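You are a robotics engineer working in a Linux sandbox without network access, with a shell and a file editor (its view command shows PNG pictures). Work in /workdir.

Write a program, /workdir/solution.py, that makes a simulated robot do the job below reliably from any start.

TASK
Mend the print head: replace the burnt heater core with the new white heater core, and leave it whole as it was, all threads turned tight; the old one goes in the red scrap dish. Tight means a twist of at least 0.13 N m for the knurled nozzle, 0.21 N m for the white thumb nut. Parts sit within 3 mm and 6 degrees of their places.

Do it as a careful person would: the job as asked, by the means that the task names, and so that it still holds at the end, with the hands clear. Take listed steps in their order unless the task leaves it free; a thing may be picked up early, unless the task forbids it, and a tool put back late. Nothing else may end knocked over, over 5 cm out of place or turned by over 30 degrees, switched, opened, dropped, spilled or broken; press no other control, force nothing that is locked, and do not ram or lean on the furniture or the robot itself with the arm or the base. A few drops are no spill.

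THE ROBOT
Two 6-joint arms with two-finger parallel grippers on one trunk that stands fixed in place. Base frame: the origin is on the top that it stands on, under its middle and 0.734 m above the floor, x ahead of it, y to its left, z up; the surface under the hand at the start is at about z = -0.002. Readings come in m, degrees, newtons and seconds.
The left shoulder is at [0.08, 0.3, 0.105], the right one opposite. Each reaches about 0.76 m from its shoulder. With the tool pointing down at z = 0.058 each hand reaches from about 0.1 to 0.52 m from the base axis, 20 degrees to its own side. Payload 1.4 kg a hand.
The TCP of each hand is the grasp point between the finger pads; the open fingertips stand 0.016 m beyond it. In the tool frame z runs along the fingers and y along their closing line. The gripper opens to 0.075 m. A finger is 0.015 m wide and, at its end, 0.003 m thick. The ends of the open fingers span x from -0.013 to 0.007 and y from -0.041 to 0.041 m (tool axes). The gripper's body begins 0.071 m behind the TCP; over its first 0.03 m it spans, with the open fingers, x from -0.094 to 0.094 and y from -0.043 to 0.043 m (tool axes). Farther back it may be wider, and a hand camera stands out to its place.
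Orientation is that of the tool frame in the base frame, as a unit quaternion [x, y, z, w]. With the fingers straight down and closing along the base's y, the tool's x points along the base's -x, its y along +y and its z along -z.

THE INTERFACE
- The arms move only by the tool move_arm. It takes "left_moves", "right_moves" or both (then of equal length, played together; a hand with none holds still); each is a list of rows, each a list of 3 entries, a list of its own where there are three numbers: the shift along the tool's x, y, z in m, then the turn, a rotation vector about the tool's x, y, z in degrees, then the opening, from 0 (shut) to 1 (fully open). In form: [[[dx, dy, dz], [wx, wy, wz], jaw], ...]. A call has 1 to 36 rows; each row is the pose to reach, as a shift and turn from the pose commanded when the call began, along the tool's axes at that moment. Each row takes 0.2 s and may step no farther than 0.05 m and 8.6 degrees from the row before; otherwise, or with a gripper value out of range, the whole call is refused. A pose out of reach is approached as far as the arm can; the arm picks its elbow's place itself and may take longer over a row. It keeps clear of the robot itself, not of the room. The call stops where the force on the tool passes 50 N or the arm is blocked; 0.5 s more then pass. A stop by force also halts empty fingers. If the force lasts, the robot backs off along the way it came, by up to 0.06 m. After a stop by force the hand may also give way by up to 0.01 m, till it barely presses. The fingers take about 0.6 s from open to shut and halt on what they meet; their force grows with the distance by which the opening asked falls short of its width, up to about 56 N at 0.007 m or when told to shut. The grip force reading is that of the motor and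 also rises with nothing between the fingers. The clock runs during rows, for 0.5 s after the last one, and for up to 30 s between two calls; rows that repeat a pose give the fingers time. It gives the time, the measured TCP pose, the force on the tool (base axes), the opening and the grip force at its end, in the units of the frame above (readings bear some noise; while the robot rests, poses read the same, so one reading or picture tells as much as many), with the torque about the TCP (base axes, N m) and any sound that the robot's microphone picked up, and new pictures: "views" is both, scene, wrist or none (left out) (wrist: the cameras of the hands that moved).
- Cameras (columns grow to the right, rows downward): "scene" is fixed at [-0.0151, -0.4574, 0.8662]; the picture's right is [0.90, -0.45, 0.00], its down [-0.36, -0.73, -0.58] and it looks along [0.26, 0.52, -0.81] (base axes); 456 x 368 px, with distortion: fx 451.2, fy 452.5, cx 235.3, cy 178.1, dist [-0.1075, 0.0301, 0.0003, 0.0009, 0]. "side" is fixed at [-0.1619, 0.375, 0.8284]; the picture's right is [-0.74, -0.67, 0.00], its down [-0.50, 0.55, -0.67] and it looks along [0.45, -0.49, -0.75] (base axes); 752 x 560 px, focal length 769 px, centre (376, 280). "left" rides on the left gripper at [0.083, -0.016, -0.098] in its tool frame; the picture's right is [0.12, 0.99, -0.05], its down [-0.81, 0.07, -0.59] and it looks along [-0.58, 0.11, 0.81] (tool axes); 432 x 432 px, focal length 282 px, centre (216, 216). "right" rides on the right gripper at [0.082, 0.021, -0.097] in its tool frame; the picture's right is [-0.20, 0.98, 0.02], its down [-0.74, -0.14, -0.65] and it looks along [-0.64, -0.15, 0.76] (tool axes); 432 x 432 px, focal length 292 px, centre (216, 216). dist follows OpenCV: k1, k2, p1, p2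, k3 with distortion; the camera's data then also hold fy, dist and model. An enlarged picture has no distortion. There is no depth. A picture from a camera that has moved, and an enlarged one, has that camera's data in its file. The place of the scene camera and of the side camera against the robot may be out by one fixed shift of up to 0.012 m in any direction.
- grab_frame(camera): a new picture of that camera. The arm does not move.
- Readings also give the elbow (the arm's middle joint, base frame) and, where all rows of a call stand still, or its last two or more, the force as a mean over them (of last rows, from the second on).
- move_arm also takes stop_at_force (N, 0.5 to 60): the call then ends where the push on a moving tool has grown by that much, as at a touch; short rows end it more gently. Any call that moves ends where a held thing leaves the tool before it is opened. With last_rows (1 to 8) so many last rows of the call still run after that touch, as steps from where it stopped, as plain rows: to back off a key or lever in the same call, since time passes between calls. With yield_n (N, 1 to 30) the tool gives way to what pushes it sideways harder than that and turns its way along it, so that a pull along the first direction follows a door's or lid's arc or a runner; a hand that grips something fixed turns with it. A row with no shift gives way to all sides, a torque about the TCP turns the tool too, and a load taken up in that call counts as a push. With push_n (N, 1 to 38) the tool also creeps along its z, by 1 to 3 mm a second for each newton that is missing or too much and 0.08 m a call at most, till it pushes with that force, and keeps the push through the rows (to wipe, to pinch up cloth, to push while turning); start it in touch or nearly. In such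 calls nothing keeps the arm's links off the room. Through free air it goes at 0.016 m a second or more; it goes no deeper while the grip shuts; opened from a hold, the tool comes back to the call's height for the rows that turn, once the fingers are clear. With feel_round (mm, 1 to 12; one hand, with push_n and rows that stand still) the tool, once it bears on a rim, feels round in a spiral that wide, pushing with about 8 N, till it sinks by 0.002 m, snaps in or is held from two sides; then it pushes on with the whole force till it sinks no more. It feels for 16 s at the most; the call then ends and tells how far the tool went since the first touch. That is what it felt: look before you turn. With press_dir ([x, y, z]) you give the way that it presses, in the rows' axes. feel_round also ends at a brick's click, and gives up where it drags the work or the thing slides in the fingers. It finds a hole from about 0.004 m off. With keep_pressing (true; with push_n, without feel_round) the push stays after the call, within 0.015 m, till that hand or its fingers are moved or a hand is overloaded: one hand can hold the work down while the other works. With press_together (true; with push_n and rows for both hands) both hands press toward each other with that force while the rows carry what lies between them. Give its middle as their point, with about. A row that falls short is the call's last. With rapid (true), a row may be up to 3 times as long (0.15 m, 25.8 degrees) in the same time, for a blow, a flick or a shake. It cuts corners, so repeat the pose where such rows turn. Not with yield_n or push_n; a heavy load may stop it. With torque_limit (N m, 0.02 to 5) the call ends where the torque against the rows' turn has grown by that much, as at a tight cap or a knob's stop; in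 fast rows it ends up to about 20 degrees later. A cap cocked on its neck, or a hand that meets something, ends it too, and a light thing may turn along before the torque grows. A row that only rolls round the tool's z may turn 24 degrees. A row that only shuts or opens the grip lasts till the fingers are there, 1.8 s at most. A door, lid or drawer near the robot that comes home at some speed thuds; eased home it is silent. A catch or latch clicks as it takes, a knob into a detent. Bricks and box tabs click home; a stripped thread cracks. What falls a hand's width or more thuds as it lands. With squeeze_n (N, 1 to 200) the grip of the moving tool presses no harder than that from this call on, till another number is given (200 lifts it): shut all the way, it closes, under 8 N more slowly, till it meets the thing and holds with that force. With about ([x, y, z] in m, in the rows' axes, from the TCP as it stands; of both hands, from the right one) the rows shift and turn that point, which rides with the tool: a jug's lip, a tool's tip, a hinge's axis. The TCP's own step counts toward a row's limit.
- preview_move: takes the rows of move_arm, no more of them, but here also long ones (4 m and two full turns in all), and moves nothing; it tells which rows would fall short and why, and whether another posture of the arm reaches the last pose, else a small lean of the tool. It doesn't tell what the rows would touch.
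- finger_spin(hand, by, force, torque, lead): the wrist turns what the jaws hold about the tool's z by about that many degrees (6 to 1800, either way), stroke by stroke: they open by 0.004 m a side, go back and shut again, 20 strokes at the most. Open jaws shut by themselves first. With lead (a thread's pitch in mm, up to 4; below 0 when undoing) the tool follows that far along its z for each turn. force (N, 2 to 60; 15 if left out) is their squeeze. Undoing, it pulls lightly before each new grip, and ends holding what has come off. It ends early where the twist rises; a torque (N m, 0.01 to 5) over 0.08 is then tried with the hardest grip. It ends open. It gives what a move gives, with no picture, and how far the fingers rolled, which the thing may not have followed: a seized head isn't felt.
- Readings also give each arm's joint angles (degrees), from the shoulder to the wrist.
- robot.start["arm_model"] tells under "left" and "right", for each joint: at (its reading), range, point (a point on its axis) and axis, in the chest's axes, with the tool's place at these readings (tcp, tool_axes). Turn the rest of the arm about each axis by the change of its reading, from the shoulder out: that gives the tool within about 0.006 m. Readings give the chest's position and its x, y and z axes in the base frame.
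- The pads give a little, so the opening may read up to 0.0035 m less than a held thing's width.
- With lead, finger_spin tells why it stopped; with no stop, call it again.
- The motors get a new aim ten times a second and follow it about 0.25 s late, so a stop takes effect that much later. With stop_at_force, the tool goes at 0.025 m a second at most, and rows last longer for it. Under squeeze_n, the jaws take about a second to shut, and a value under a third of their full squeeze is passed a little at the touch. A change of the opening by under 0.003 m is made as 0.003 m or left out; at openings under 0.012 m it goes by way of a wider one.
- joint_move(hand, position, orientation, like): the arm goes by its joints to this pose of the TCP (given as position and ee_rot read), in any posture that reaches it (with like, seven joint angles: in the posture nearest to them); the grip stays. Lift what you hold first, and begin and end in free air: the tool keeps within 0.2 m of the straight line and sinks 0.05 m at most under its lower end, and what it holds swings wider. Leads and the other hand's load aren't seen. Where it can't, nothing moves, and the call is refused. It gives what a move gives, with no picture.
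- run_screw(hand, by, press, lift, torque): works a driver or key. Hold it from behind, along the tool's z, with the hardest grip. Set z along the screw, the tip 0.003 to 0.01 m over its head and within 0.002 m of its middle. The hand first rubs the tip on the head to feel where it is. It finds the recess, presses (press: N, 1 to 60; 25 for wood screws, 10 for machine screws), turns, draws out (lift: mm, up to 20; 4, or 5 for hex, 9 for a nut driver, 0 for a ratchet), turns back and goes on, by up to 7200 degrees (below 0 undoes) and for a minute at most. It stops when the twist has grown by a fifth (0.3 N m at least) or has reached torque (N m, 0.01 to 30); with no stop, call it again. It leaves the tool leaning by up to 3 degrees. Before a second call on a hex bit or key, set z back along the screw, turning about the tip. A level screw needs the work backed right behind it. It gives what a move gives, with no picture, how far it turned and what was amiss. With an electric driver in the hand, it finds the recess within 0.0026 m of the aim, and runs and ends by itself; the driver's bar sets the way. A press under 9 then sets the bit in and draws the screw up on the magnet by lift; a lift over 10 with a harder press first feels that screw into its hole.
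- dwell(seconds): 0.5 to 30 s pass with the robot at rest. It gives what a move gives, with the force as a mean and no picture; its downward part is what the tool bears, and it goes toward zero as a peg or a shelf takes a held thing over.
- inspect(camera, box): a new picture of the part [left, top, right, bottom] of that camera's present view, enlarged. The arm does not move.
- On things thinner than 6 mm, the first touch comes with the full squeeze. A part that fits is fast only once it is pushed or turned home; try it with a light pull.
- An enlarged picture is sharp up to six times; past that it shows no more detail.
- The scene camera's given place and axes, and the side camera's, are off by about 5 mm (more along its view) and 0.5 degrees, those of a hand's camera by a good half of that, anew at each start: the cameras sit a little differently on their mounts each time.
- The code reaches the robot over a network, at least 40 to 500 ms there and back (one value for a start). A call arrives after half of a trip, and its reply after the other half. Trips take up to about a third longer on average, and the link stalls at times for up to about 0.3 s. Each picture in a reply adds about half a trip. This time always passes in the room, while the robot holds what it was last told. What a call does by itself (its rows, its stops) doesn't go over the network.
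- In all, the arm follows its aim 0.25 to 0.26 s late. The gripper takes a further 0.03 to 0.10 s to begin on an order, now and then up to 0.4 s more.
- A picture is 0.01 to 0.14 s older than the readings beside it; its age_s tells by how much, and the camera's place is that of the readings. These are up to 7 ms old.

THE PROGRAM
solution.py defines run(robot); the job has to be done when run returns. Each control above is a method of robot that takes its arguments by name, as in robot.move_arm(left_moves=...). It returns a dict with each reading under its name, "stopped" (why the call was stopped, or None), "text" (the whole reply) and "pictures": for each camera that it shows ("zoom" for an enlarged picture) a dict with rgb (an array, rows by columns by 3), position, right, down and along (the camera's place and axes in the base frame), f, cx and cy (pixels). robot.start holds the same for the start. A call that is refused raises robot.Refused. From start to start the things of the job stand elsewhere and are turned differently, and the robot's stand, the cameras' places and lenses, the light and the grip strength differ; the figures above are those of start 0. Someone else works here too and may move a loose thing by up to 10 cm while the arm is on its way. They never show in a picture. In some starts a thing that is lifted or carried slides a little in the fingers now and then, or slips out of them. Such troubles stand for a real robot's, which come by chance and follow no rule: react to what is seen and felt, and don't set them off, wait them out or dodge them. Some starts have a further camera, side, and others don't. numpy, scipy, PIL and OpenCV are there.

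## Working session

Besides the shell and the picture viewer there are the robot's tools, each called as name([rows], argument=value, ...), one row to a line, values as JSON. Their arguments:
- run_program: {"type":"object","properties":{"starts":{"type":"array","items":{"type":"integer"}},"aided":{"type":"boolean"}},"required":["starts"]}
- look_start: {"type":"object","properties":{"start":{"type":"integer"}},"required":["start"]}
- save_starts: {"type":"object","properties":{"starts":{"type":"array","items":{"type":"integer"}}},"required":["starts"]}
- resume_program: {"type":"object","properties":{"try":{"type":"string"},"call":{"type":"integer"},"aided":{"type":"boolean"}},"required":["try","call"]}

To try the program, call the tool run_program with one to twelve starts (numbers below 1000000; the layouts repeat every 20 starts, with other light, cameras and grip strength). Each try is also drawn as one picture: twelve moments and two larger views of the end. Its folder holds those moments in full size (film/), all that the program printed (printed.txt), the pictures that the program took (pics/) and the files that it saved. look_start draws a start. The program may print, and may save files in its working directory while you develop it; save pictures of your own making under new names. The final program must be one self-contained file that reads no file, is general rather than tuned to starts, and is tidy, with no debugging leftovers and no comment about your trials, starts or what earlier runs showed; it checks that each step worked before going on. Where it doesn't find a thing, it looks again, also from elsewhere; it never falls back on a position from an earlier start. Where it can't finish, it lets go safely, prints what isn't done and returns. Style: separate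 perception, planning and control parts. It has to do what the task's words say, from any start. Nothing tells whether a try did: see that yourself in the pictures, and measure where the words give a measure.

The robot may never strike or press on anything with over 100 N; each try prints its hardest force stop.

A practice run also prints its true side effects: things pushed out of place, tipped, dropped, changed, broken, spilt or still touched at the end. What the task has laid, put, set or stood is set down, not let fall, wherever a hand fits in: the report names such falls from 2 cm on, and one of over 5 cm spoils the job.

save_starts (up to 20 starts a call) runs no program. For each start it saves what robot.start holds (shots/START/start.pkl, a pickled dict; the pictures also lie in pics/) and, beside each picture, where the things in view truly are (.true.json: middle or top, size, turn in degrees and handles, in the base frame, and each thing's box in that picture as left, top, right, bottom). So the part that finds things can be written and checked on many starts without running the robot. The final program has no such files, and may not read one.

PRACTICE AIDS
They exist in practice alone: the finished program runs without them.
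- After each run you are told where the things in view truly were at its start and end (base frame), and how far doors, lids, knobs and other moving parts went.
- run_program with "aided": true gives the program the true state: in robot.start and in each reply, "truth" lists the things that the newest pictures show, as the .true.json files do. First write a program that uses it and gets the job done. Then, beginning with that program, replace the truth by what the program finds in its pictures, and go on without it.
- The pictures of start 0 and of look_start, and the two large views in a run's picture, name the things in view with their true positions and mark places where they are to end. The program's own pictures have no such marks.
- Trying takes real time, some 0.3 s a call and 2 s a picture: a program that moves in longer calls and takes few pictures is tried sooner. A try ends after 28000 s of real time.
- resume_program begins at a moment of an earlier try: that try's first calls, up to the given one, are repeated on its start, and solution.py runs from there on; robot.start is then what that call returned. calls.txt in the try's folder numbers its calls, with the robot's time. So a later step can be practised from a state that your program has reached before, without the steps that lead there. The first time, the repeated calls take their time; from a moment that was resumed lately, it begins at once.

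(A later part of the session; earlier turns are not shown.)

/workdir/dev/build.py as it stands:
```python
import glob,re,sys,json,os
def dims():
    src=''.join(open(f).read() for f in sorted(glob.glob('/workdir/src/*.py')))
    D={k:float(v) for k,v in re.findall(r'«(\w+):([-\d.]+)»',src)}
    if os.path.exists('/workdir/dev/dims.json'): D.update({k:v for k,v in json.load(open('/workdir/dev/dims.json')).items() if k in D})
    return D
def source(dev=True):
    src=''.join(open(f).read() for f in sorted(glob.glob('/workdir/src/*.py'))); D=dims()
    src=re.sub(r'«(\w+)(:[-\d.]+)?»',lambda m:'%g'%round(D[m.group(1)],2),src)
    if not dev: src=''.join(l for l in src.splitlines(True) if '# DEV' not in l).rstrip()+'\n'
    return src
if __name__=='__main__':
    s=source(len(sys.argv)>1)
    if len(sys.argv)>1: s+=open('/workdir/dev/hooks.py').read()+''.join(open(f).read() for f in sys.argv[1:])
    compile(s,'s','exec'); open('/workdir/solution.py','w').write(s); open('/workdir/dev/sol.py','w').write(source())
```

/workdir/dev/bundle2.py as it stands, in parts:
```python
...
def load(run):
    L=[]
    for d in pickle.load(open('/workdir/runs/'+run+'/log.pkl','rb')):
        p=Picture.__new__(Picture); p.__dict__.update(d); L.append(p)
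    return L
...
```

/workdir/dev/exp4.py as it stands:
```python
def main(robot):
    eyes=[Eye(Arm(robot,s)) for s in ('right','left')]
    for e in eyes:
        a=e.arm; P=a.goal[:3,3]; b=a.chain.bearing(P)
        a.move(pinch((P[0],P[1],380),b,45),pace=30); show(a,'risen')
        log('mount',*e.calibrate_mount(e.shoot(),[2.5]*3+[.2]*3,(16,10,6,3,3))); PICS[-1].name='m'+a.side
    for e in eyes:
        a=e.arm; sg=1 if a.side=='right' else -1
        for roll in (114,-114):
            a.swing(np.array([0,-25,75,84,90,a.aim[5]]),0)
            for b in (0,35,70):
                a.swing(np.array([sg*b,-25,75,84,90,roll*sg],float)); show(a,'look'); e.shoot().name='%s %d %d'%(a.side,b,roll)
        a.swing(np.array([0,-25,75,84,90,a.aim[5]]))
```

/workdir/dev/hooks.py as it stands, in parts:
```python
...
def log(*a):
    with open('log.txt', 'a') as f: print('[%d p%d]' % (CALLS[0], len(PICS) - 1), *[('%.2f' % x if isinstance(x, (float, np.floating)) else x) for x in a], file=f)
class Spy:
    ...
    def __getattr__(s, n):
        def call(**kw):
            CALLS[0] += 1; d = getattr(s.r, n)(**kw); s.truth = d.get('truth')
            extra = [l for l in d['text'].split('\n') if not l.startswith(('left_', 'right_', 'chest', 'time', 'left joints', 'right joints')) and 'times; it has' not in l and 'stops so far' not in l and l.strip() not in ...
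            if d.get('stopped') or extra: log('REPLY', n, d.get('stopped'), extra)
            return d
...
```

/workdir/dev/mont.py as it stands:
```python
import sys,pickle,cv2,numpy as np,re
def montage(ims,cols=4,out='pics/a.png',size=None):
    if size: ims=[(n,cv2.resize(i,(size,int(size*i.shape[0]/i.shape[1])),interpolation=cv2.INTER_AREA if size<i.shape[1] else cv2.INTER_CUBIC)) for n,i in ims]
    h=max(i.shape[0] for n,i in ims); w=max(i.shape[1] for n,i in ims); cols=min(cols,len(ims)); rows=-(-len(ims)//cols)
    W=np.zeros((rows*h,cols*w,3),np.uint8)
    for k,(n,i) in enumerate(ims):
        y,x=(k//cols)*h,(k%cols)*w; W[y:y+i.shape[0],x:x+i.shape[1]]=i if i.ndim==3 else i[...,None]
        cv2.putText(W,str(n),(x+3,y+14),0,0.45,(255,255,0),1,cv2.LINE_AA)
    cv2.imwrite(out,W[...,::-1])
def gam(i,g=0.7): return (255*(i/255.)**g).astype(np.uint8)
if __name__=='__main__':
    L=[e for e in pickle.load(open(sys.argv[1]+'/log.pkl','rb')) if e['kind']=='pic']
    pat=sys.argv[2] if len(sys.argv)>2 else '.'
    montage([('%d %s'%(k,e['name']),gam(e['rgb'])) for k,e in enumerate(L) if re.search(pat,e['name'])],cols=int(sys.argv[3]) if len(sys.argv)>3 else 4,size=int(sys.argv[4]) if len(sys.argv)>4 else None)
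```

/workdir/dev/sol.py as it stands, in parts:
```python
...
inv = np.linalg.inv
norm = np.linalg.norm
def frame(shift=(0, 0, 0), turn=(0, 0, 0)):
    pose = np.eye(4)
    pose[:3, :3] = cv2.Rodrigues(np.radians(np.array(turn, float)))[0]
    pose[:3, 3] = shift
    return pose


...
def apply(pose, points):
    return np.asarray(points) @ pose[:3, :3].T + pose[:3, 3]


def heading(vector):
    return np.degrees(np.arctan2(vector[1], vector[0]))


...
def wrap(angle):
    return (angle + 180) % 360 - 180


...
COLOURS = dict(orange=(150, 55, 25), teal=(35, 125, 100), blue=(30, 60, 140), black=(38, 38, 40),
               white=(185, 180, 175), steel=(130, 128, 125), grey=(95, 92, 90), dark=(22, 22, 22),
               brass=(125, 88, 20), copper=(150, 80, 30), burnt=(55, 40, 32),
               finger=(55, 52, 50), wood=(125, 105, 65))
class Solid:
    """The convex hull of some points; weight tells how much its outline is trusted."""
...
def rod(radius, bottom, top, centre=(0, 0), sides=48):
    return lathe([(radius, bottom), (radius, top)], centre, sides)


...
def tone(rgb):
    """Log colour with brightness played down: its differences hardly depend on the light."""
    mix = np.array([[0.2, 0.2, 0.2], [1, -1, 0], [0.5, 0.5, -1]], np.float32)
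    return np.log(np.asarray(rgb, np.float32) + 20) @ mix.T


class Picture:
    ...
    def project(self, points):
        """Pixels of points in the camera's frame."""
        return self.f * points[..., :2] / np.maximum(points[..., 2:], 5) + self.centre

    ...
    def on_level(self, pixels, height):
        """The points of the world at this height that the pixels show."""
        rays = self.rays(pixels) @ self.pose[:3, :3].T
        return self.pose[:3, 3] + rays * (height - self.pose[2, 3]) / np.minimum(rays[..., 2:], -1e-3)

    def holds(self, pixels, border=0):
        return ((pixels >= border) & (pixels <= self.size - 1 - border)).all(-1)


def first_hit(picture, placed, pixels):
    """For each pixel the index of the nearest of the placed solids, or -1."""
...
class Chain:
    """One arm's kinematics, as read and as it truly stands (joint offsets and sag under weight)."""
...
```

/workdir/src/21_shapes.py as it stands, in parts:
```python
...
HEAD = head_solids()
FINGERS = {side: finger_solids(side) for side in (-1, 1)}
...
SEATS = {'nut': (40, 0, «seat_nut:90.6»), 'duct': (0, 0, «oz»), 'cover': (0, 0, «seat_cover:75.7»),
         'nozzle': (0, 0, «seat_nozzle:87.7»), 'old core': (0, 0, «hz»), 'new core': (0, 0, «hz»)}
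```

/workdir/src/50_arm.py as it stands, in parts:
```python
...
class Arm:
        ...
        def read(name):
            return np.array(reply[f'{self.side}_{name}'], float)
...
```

View /workdir/pics/a.png

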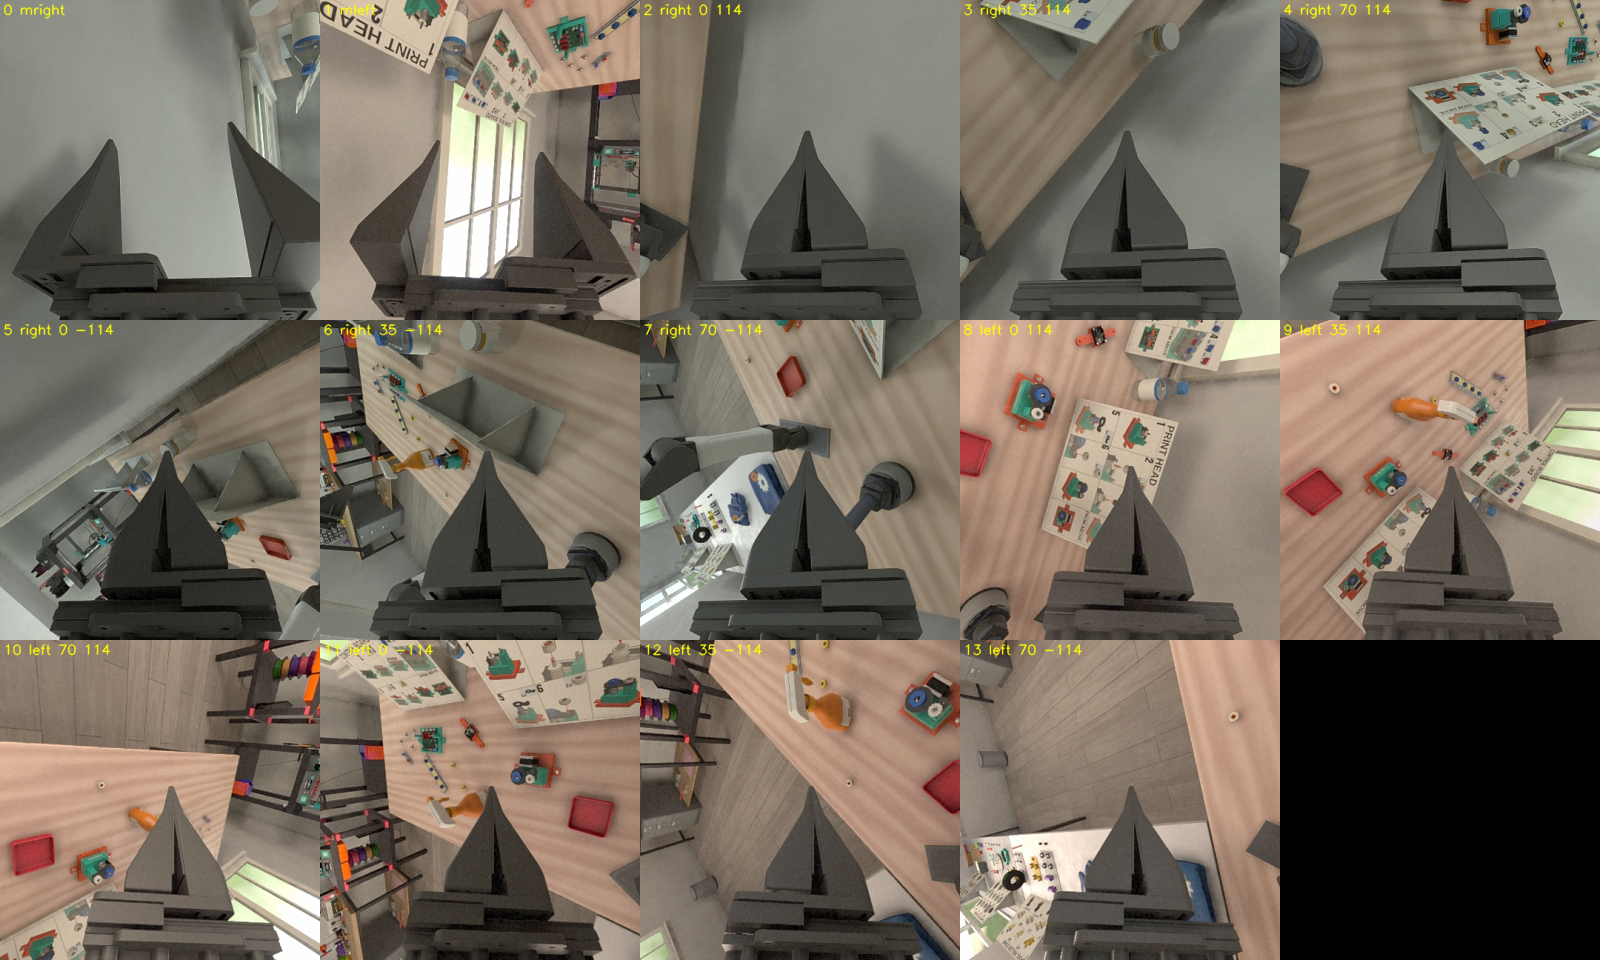

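View /workdir/runs/020_start10/film.png

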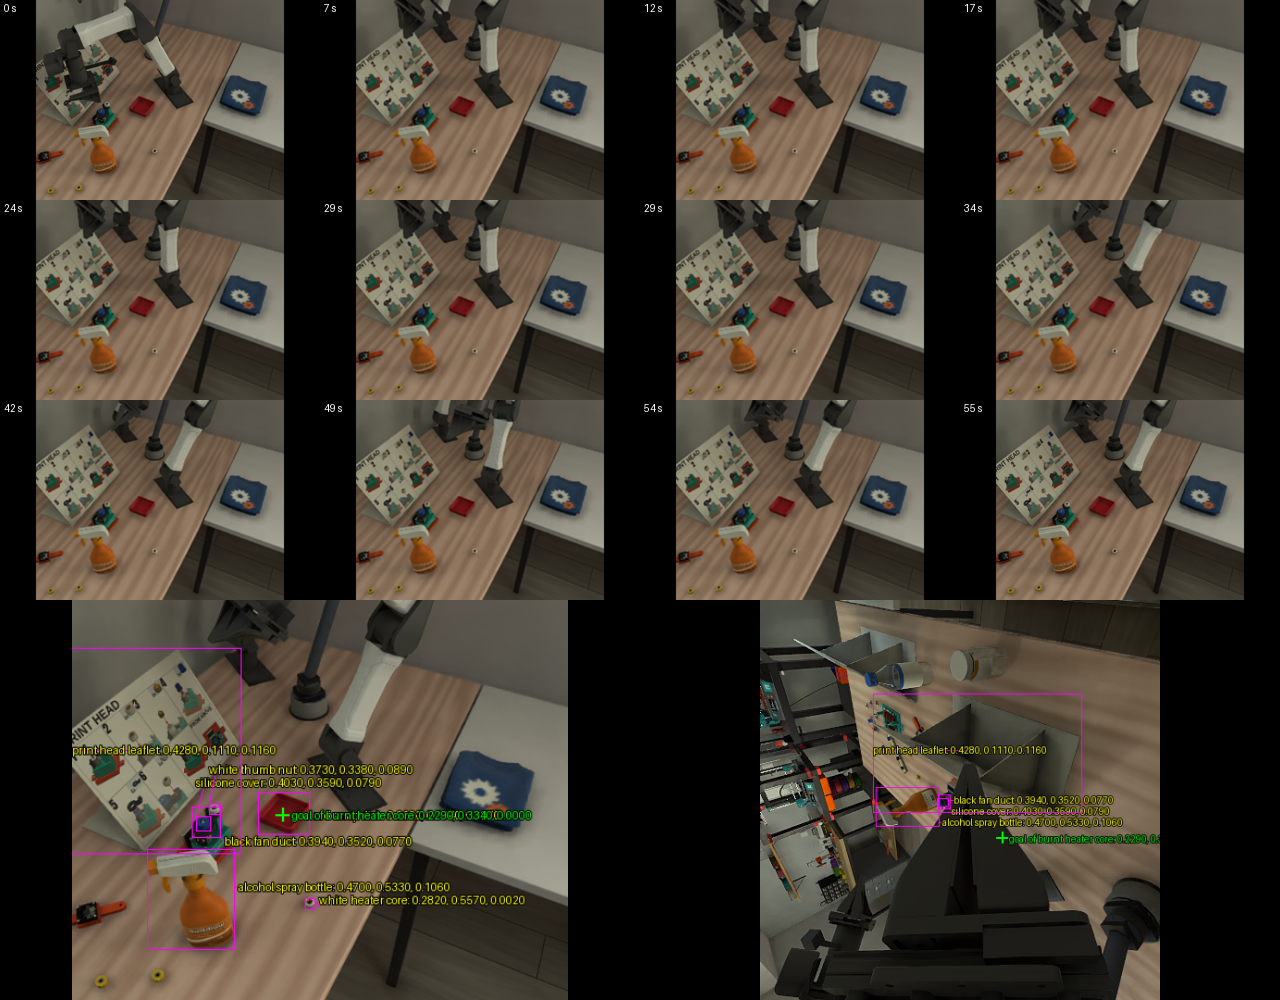

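```bash
cd /workdir
sed -i "s/and 'times; it has' not in l/and 'times; it has' not in l and 'stops so far' not in l/" dev/hooks.py
cat > dev/t6.py <<'E'
from bundle2 import *
ims=[]
for r,idx in (('020_start1',(2,3,4,6,7)),('020_start12',(2,3,4,6,7)),('020_start4',(4,6,8,11,12))):
    L=load(r); ims+=[(r[4:]+' '+L[i].name,L[i].rgb) for i in idx]
montage(ims,5,size=380)
S=pickle.load(open('shots/0/start.pkl','rb')); print(Chain(S,'left').axes.round(2),Chain(S,'right').axes.round(2),Chain(S,'left').low,Chain(S,'left').high)
E
python3 dev/t6.py
```

```text
[[ 0.    0.   -1.  ]
 [ 0.01  1.    0.  ]
 [ 0.01  1.    0.  ]
 [ 0.01  1.    0.  ]
 [ 1.   -0.01 -0.02]
 [ 0.02  0.    1.  ]] [[ 0.    0.    1.  ]
 [-0.01  1.    0.  ]
 [-0.01  1.    0.  ]
 [-0.01  1.    0.  ]
 [-1.   -0.01  0.03]
 [-0.03  0.01 -1.  ]] [-144.5  -84.5    5.5  -84.5    5.5 -114.5] [169.5 114.5 171.5  84.5 174.5 114.5]
```

View /workdir/pics/a.png

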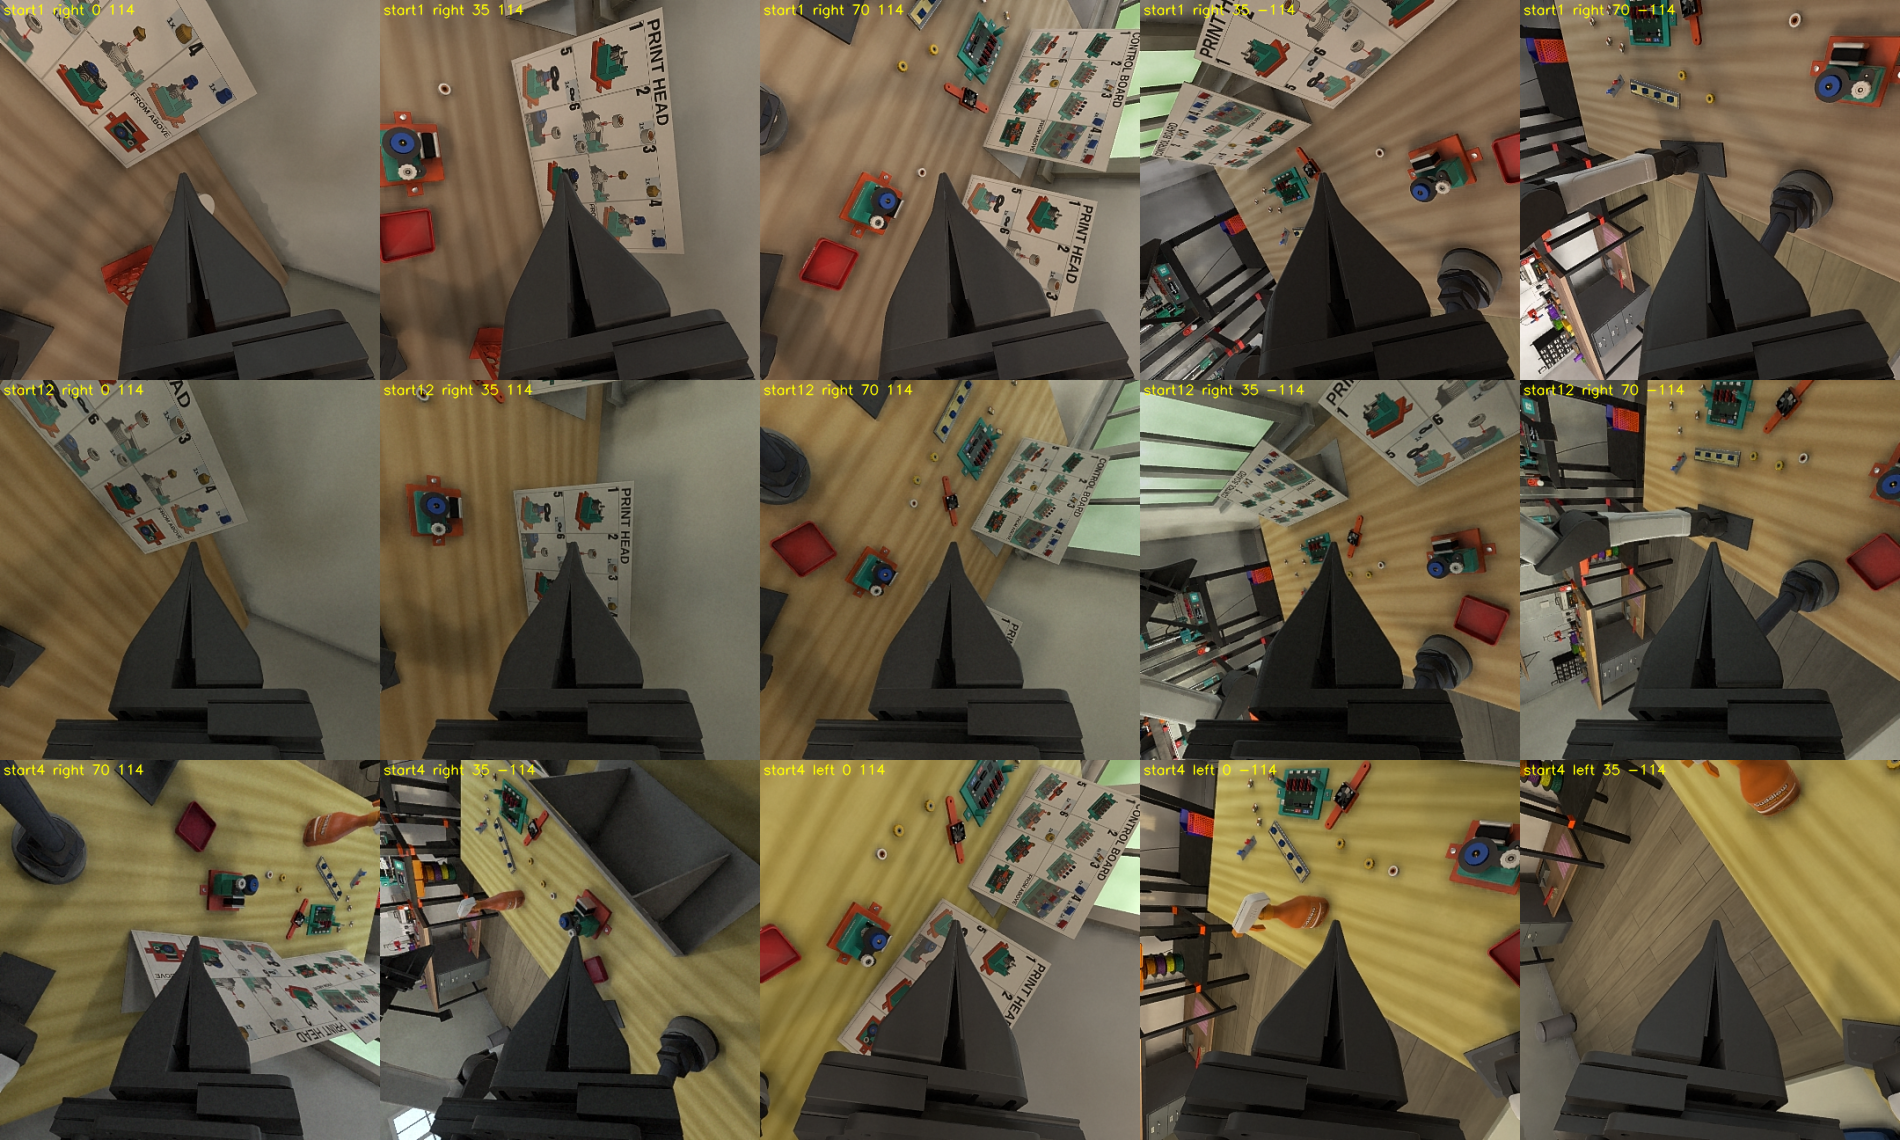

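```bash
cd /workdir && cat > src/35_spotting.py <<'E'
# ======================================================================================
# Perception: first guesses from wide pictures
# ======================================================================================

def resemblance(picture, placed, body):
    """How well, from -1 to 1, the colours on and around a body agree with those of its model."""
    corners = np.vstack([picture.project(apply(pose, solid.points)) for solid, pose, b in placed if b == body])
    steps = np.linspace(-0.12, 1.12, 26)
    pixels = corners.min(0) + np.dstack(np.meshgrid(steps, steps)).reshape(-1, 2) * np.ptp(corners, axis=0)
    pixels = pixels[picture.holds(pixels)].round().astype(int)
    pixels = pixels[picture.clear[pixels[:, 1], pixels[:, 0]]]
    if len(pixels) < 400:
        return -1.0
    tones = tone([COLOURS[solid.colour] for solid, _, _ in placed] + [picture.wood])
    expected, seen = tones[first_hit(picture, placed, pixels)], tone(picture.rgb[pixels[:, 1], pixels[:, 0]])
    expected, seen = expected - expected.mean(0), seen - seen.mean(0)
    return float((expected * seen).sum() / (norm(expected) * norm(seen) + 1e-6))


def patches(mask, least):
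    """The outlines of the mask's patches of at least so many pixels."""
    found, _ = cv2.findContours(mask.astype(np.uint8), cv2.RETR_EXTERNAL, cv2.CHAIN_APPROX_NONE)
    return [patch[:, 0] for patch in found if cv2.contourArea(patch) >= least]


def head_guesses(picture, scale):
    """Poses of the whole head that explain a blue patch as its cover, the best first."""
    red, green, blue = np.moveaxis(picture.rgb + 10.0, 2, 0)
    guesses = []
    for patch in patches((blue > 1.5 * red) & (blue > 1.25 * green), 20):
        place = picture.on_level(patch.mean(0), 90)
        width = np.sqrt(cv2.contourArea(patch)) * apply(inv(picture.pose), place)[2] / picture.f
        if 18 < width < 50 and norm(place) < 900:
            poses = [frame(place - [0, 0, 90], (0, 0, yaw)) for yaw in range(0, 360, 12)]
            scores = [resemblance(picture, [(s, inv(picture.pose) @ pose @ scale, 'head') for s in SKETCH], 'head')
                      for pose in poses]
            guesses.append((max(scores), poses[np.argmax(scores)]))
    return sorted(guesses, key=lambda guess: -guess[0])


def bare_wood(picture):
    """Which pixels show the bare bench."""
    def hue(rgb):
        rgb = np.asarray(rgb, np.float32) + 3
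        return np.log(rgb[..., :2] / rgb[..., 1:])

    rgb = cv2.GaussianBlur(picture.rgb.astype(np.float32), (0, 0), 0.8)
    own = hue(picture.wood)
    along, across = np.moveaxis(hue(rgb) @ np.array([own, own[::-1] * [-1, 1]]).T / (own @ own), 2, 0)
    brightness = rgb.sum(2) / np.sum(picture.wood)
    mask = (along > 0.68) & (along < 1.45) & (abs(across) < 0.17) & (brightness > 0.4) & (brightness < 1.7)
    mask = cv2.morphologyEx((mask & picture.clear).astype(np.uint8), cv2.MORPH_OPEN, np.ones((3, 3)))
    _, labels, stats, _ = cv2.connectedComponentsWithStats(mask, connectivity=4)
    return (mask > 0) & (stats[labels, cv2.CC_STAT_AREA] > 600)


E
python3 - <<'E'
s=open('/workdir/src/21_shapes.py').read().rstrip('\n')+'''
SKETCH = HEAD[:3] + HEAD[5:7] + HEAD[8:9] + [
    Solid(colour, points + SEATS[name]) for name, colour, points in (
        ('duct', 'black', rod(23, 0, 10, sides=12)), ('cover', 'blue', rod(14, 0, 25, sides=12)),
        ('nut', 'white', rod(11, 4, 13, sides=12)))]


'''
open('/workdir/src/21_shapes.py','w').write(s)
E
python3 dev/build.py dev/exp4.py
cat > dev/t6.py <<'E'
from bundle2 import *
import time
np.set_printoptions(precision=2,suppress=True,linewidth=200)
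def clear(p):
    m=np.ones(p.rgb.shape[:2],np.uint8)
    for sd in (-1,1):
        T=inv(p.state['mount'])@frame((0,sd*p.opening/2,0))
        for s in FINGERS[sd]: cv2.fillConvexPoly(m,cv2.convexHull(p.project(apply(T,s.points)).astype(np.int32)),0)
    p.clear=m>0
ims=[]
for r in ('020_start1','020_start12','020_start4','020_start10'):
    L=load(r); c=[t for p in L for t in (p.state['truth'] or []) if t['name']=='silicone cover'][0]; print(r,c['centre'],c['yaw'])
    for i,p in enumerate(L):
        if i<2: continue
        clear(p); t=time.time(); G=head_guesses(p,np.diag([.95,.95,1,1]))
        if G: print(' ',p.name,'%.1fs'%(time.time()-t),[(round(s,2),int(norm(T[:2,3]-np.array(c['centre'][:2])*1e3)),int(wrap(heading(T[:,0])-c['yaw']))) for s,T in G])
        if i in ((2,3,4,6,7) if r[-2:] in('t1','12') else (4,8,9,11,12)):
            im=p.rgb.copy(); m=bare_wood(p); im[m]=im[m]//3+np.array([0,0,150],np.uint8); ims.append((p.name,im))
montage(ims,5,size=330)
E
python3 dev/t6.py
```

```text
020_start1 [0.21, -0.064, 0.079] -101.0
  right 0 114 0.0s [(0.13, 574, -103)]
  right 35 114 0.1s [(0.78, 8, 5), (0.12, 654, 149)]
  right 70 114 0.0s [(0.79, 17, 5)]
  right 0 -114 0.0s [(0.72, 18, 5), (0.15, 532, -55)]
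  right 35 -114 0.0s [(0.75, 9, 5)]
  right 70 -114 0.0s [(0.72, 20, 5)]
  left 0 114 0.0s [(0.14, 584, 16)]
  left 35 114 0.0s [(-1.0, 6, 101)]
  left 0 -114 0.0s [(0.24, 610, -19)]
020_start12 [0.219, -0.084, 0.075] -98.0
  right 35 114 0.0s [(0.65, 15, 2)]
  right 70 114 0.0s [(0.76, 27, 2)]
  right 0 -114 0.1s [(0.6, 10, 2), (0.27, 463, -94)]
  right 35 -114 0.0s [(0.62, 12, -10)]
  right 70 -114 0.0s [(-0.07, 829, 86), (-1.0, 22, 98)]
  left 0 114 0.0s [(0.1, 533, -94)]
  left 0 -114 0.0s [(0.15, 552, -58)]
020_start4 [0.356, 0.174, 0.082] -149.0
  right 0 114 0.0s [(0.24, 327, -7)]
  right 35 114 0.0s [(0.29, 374, -43)]
  right 70 114 0.0s [(0.61, 33, -7)]
  right 35 -114 0.0s [(0.6, 37, 4)]
  right 70 -114 0.1s [(0.65, 31, -7), (0.4, 443, -31), (0.08, 815, 161), (-1.0, 531, 149)]
  left 0 114 0.0s [(0.77, 11, 4)]
  left 35 114 0.0s [(-1.0, 16, 149)]
  left 70 114 0.0s [(-1.0, 19, 149)]
  left 0 -114 0.0s [(0.71, 10, 4)]
  left 35 -114 0.0s [(-1.0, 427, 149)]
020_start10 [0.403, 0.359, 0.079] -145.0
  right 35 114 0.0s [(0.22, 318, -107)]
  right 70 114 0.0s [(0.77, 47, 0)]
  right 35 -114 0.1s [(0.75, 70, 0), (0.19, 386, -107)]
  left 0 114 0.1s [(0.75, 6, 13), (0.23, 505, 25)]
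  left 35 114 0.0s [(0.77, 5, 13)]
  left 70 114 0.0s [(0.65, 17, 0)]
  left 0 -114 0.0s [(0.76, 8, 0)]
  left 35 -114 0.1s [(0.75, 6, 0), (0.28, 466, -107)]
```

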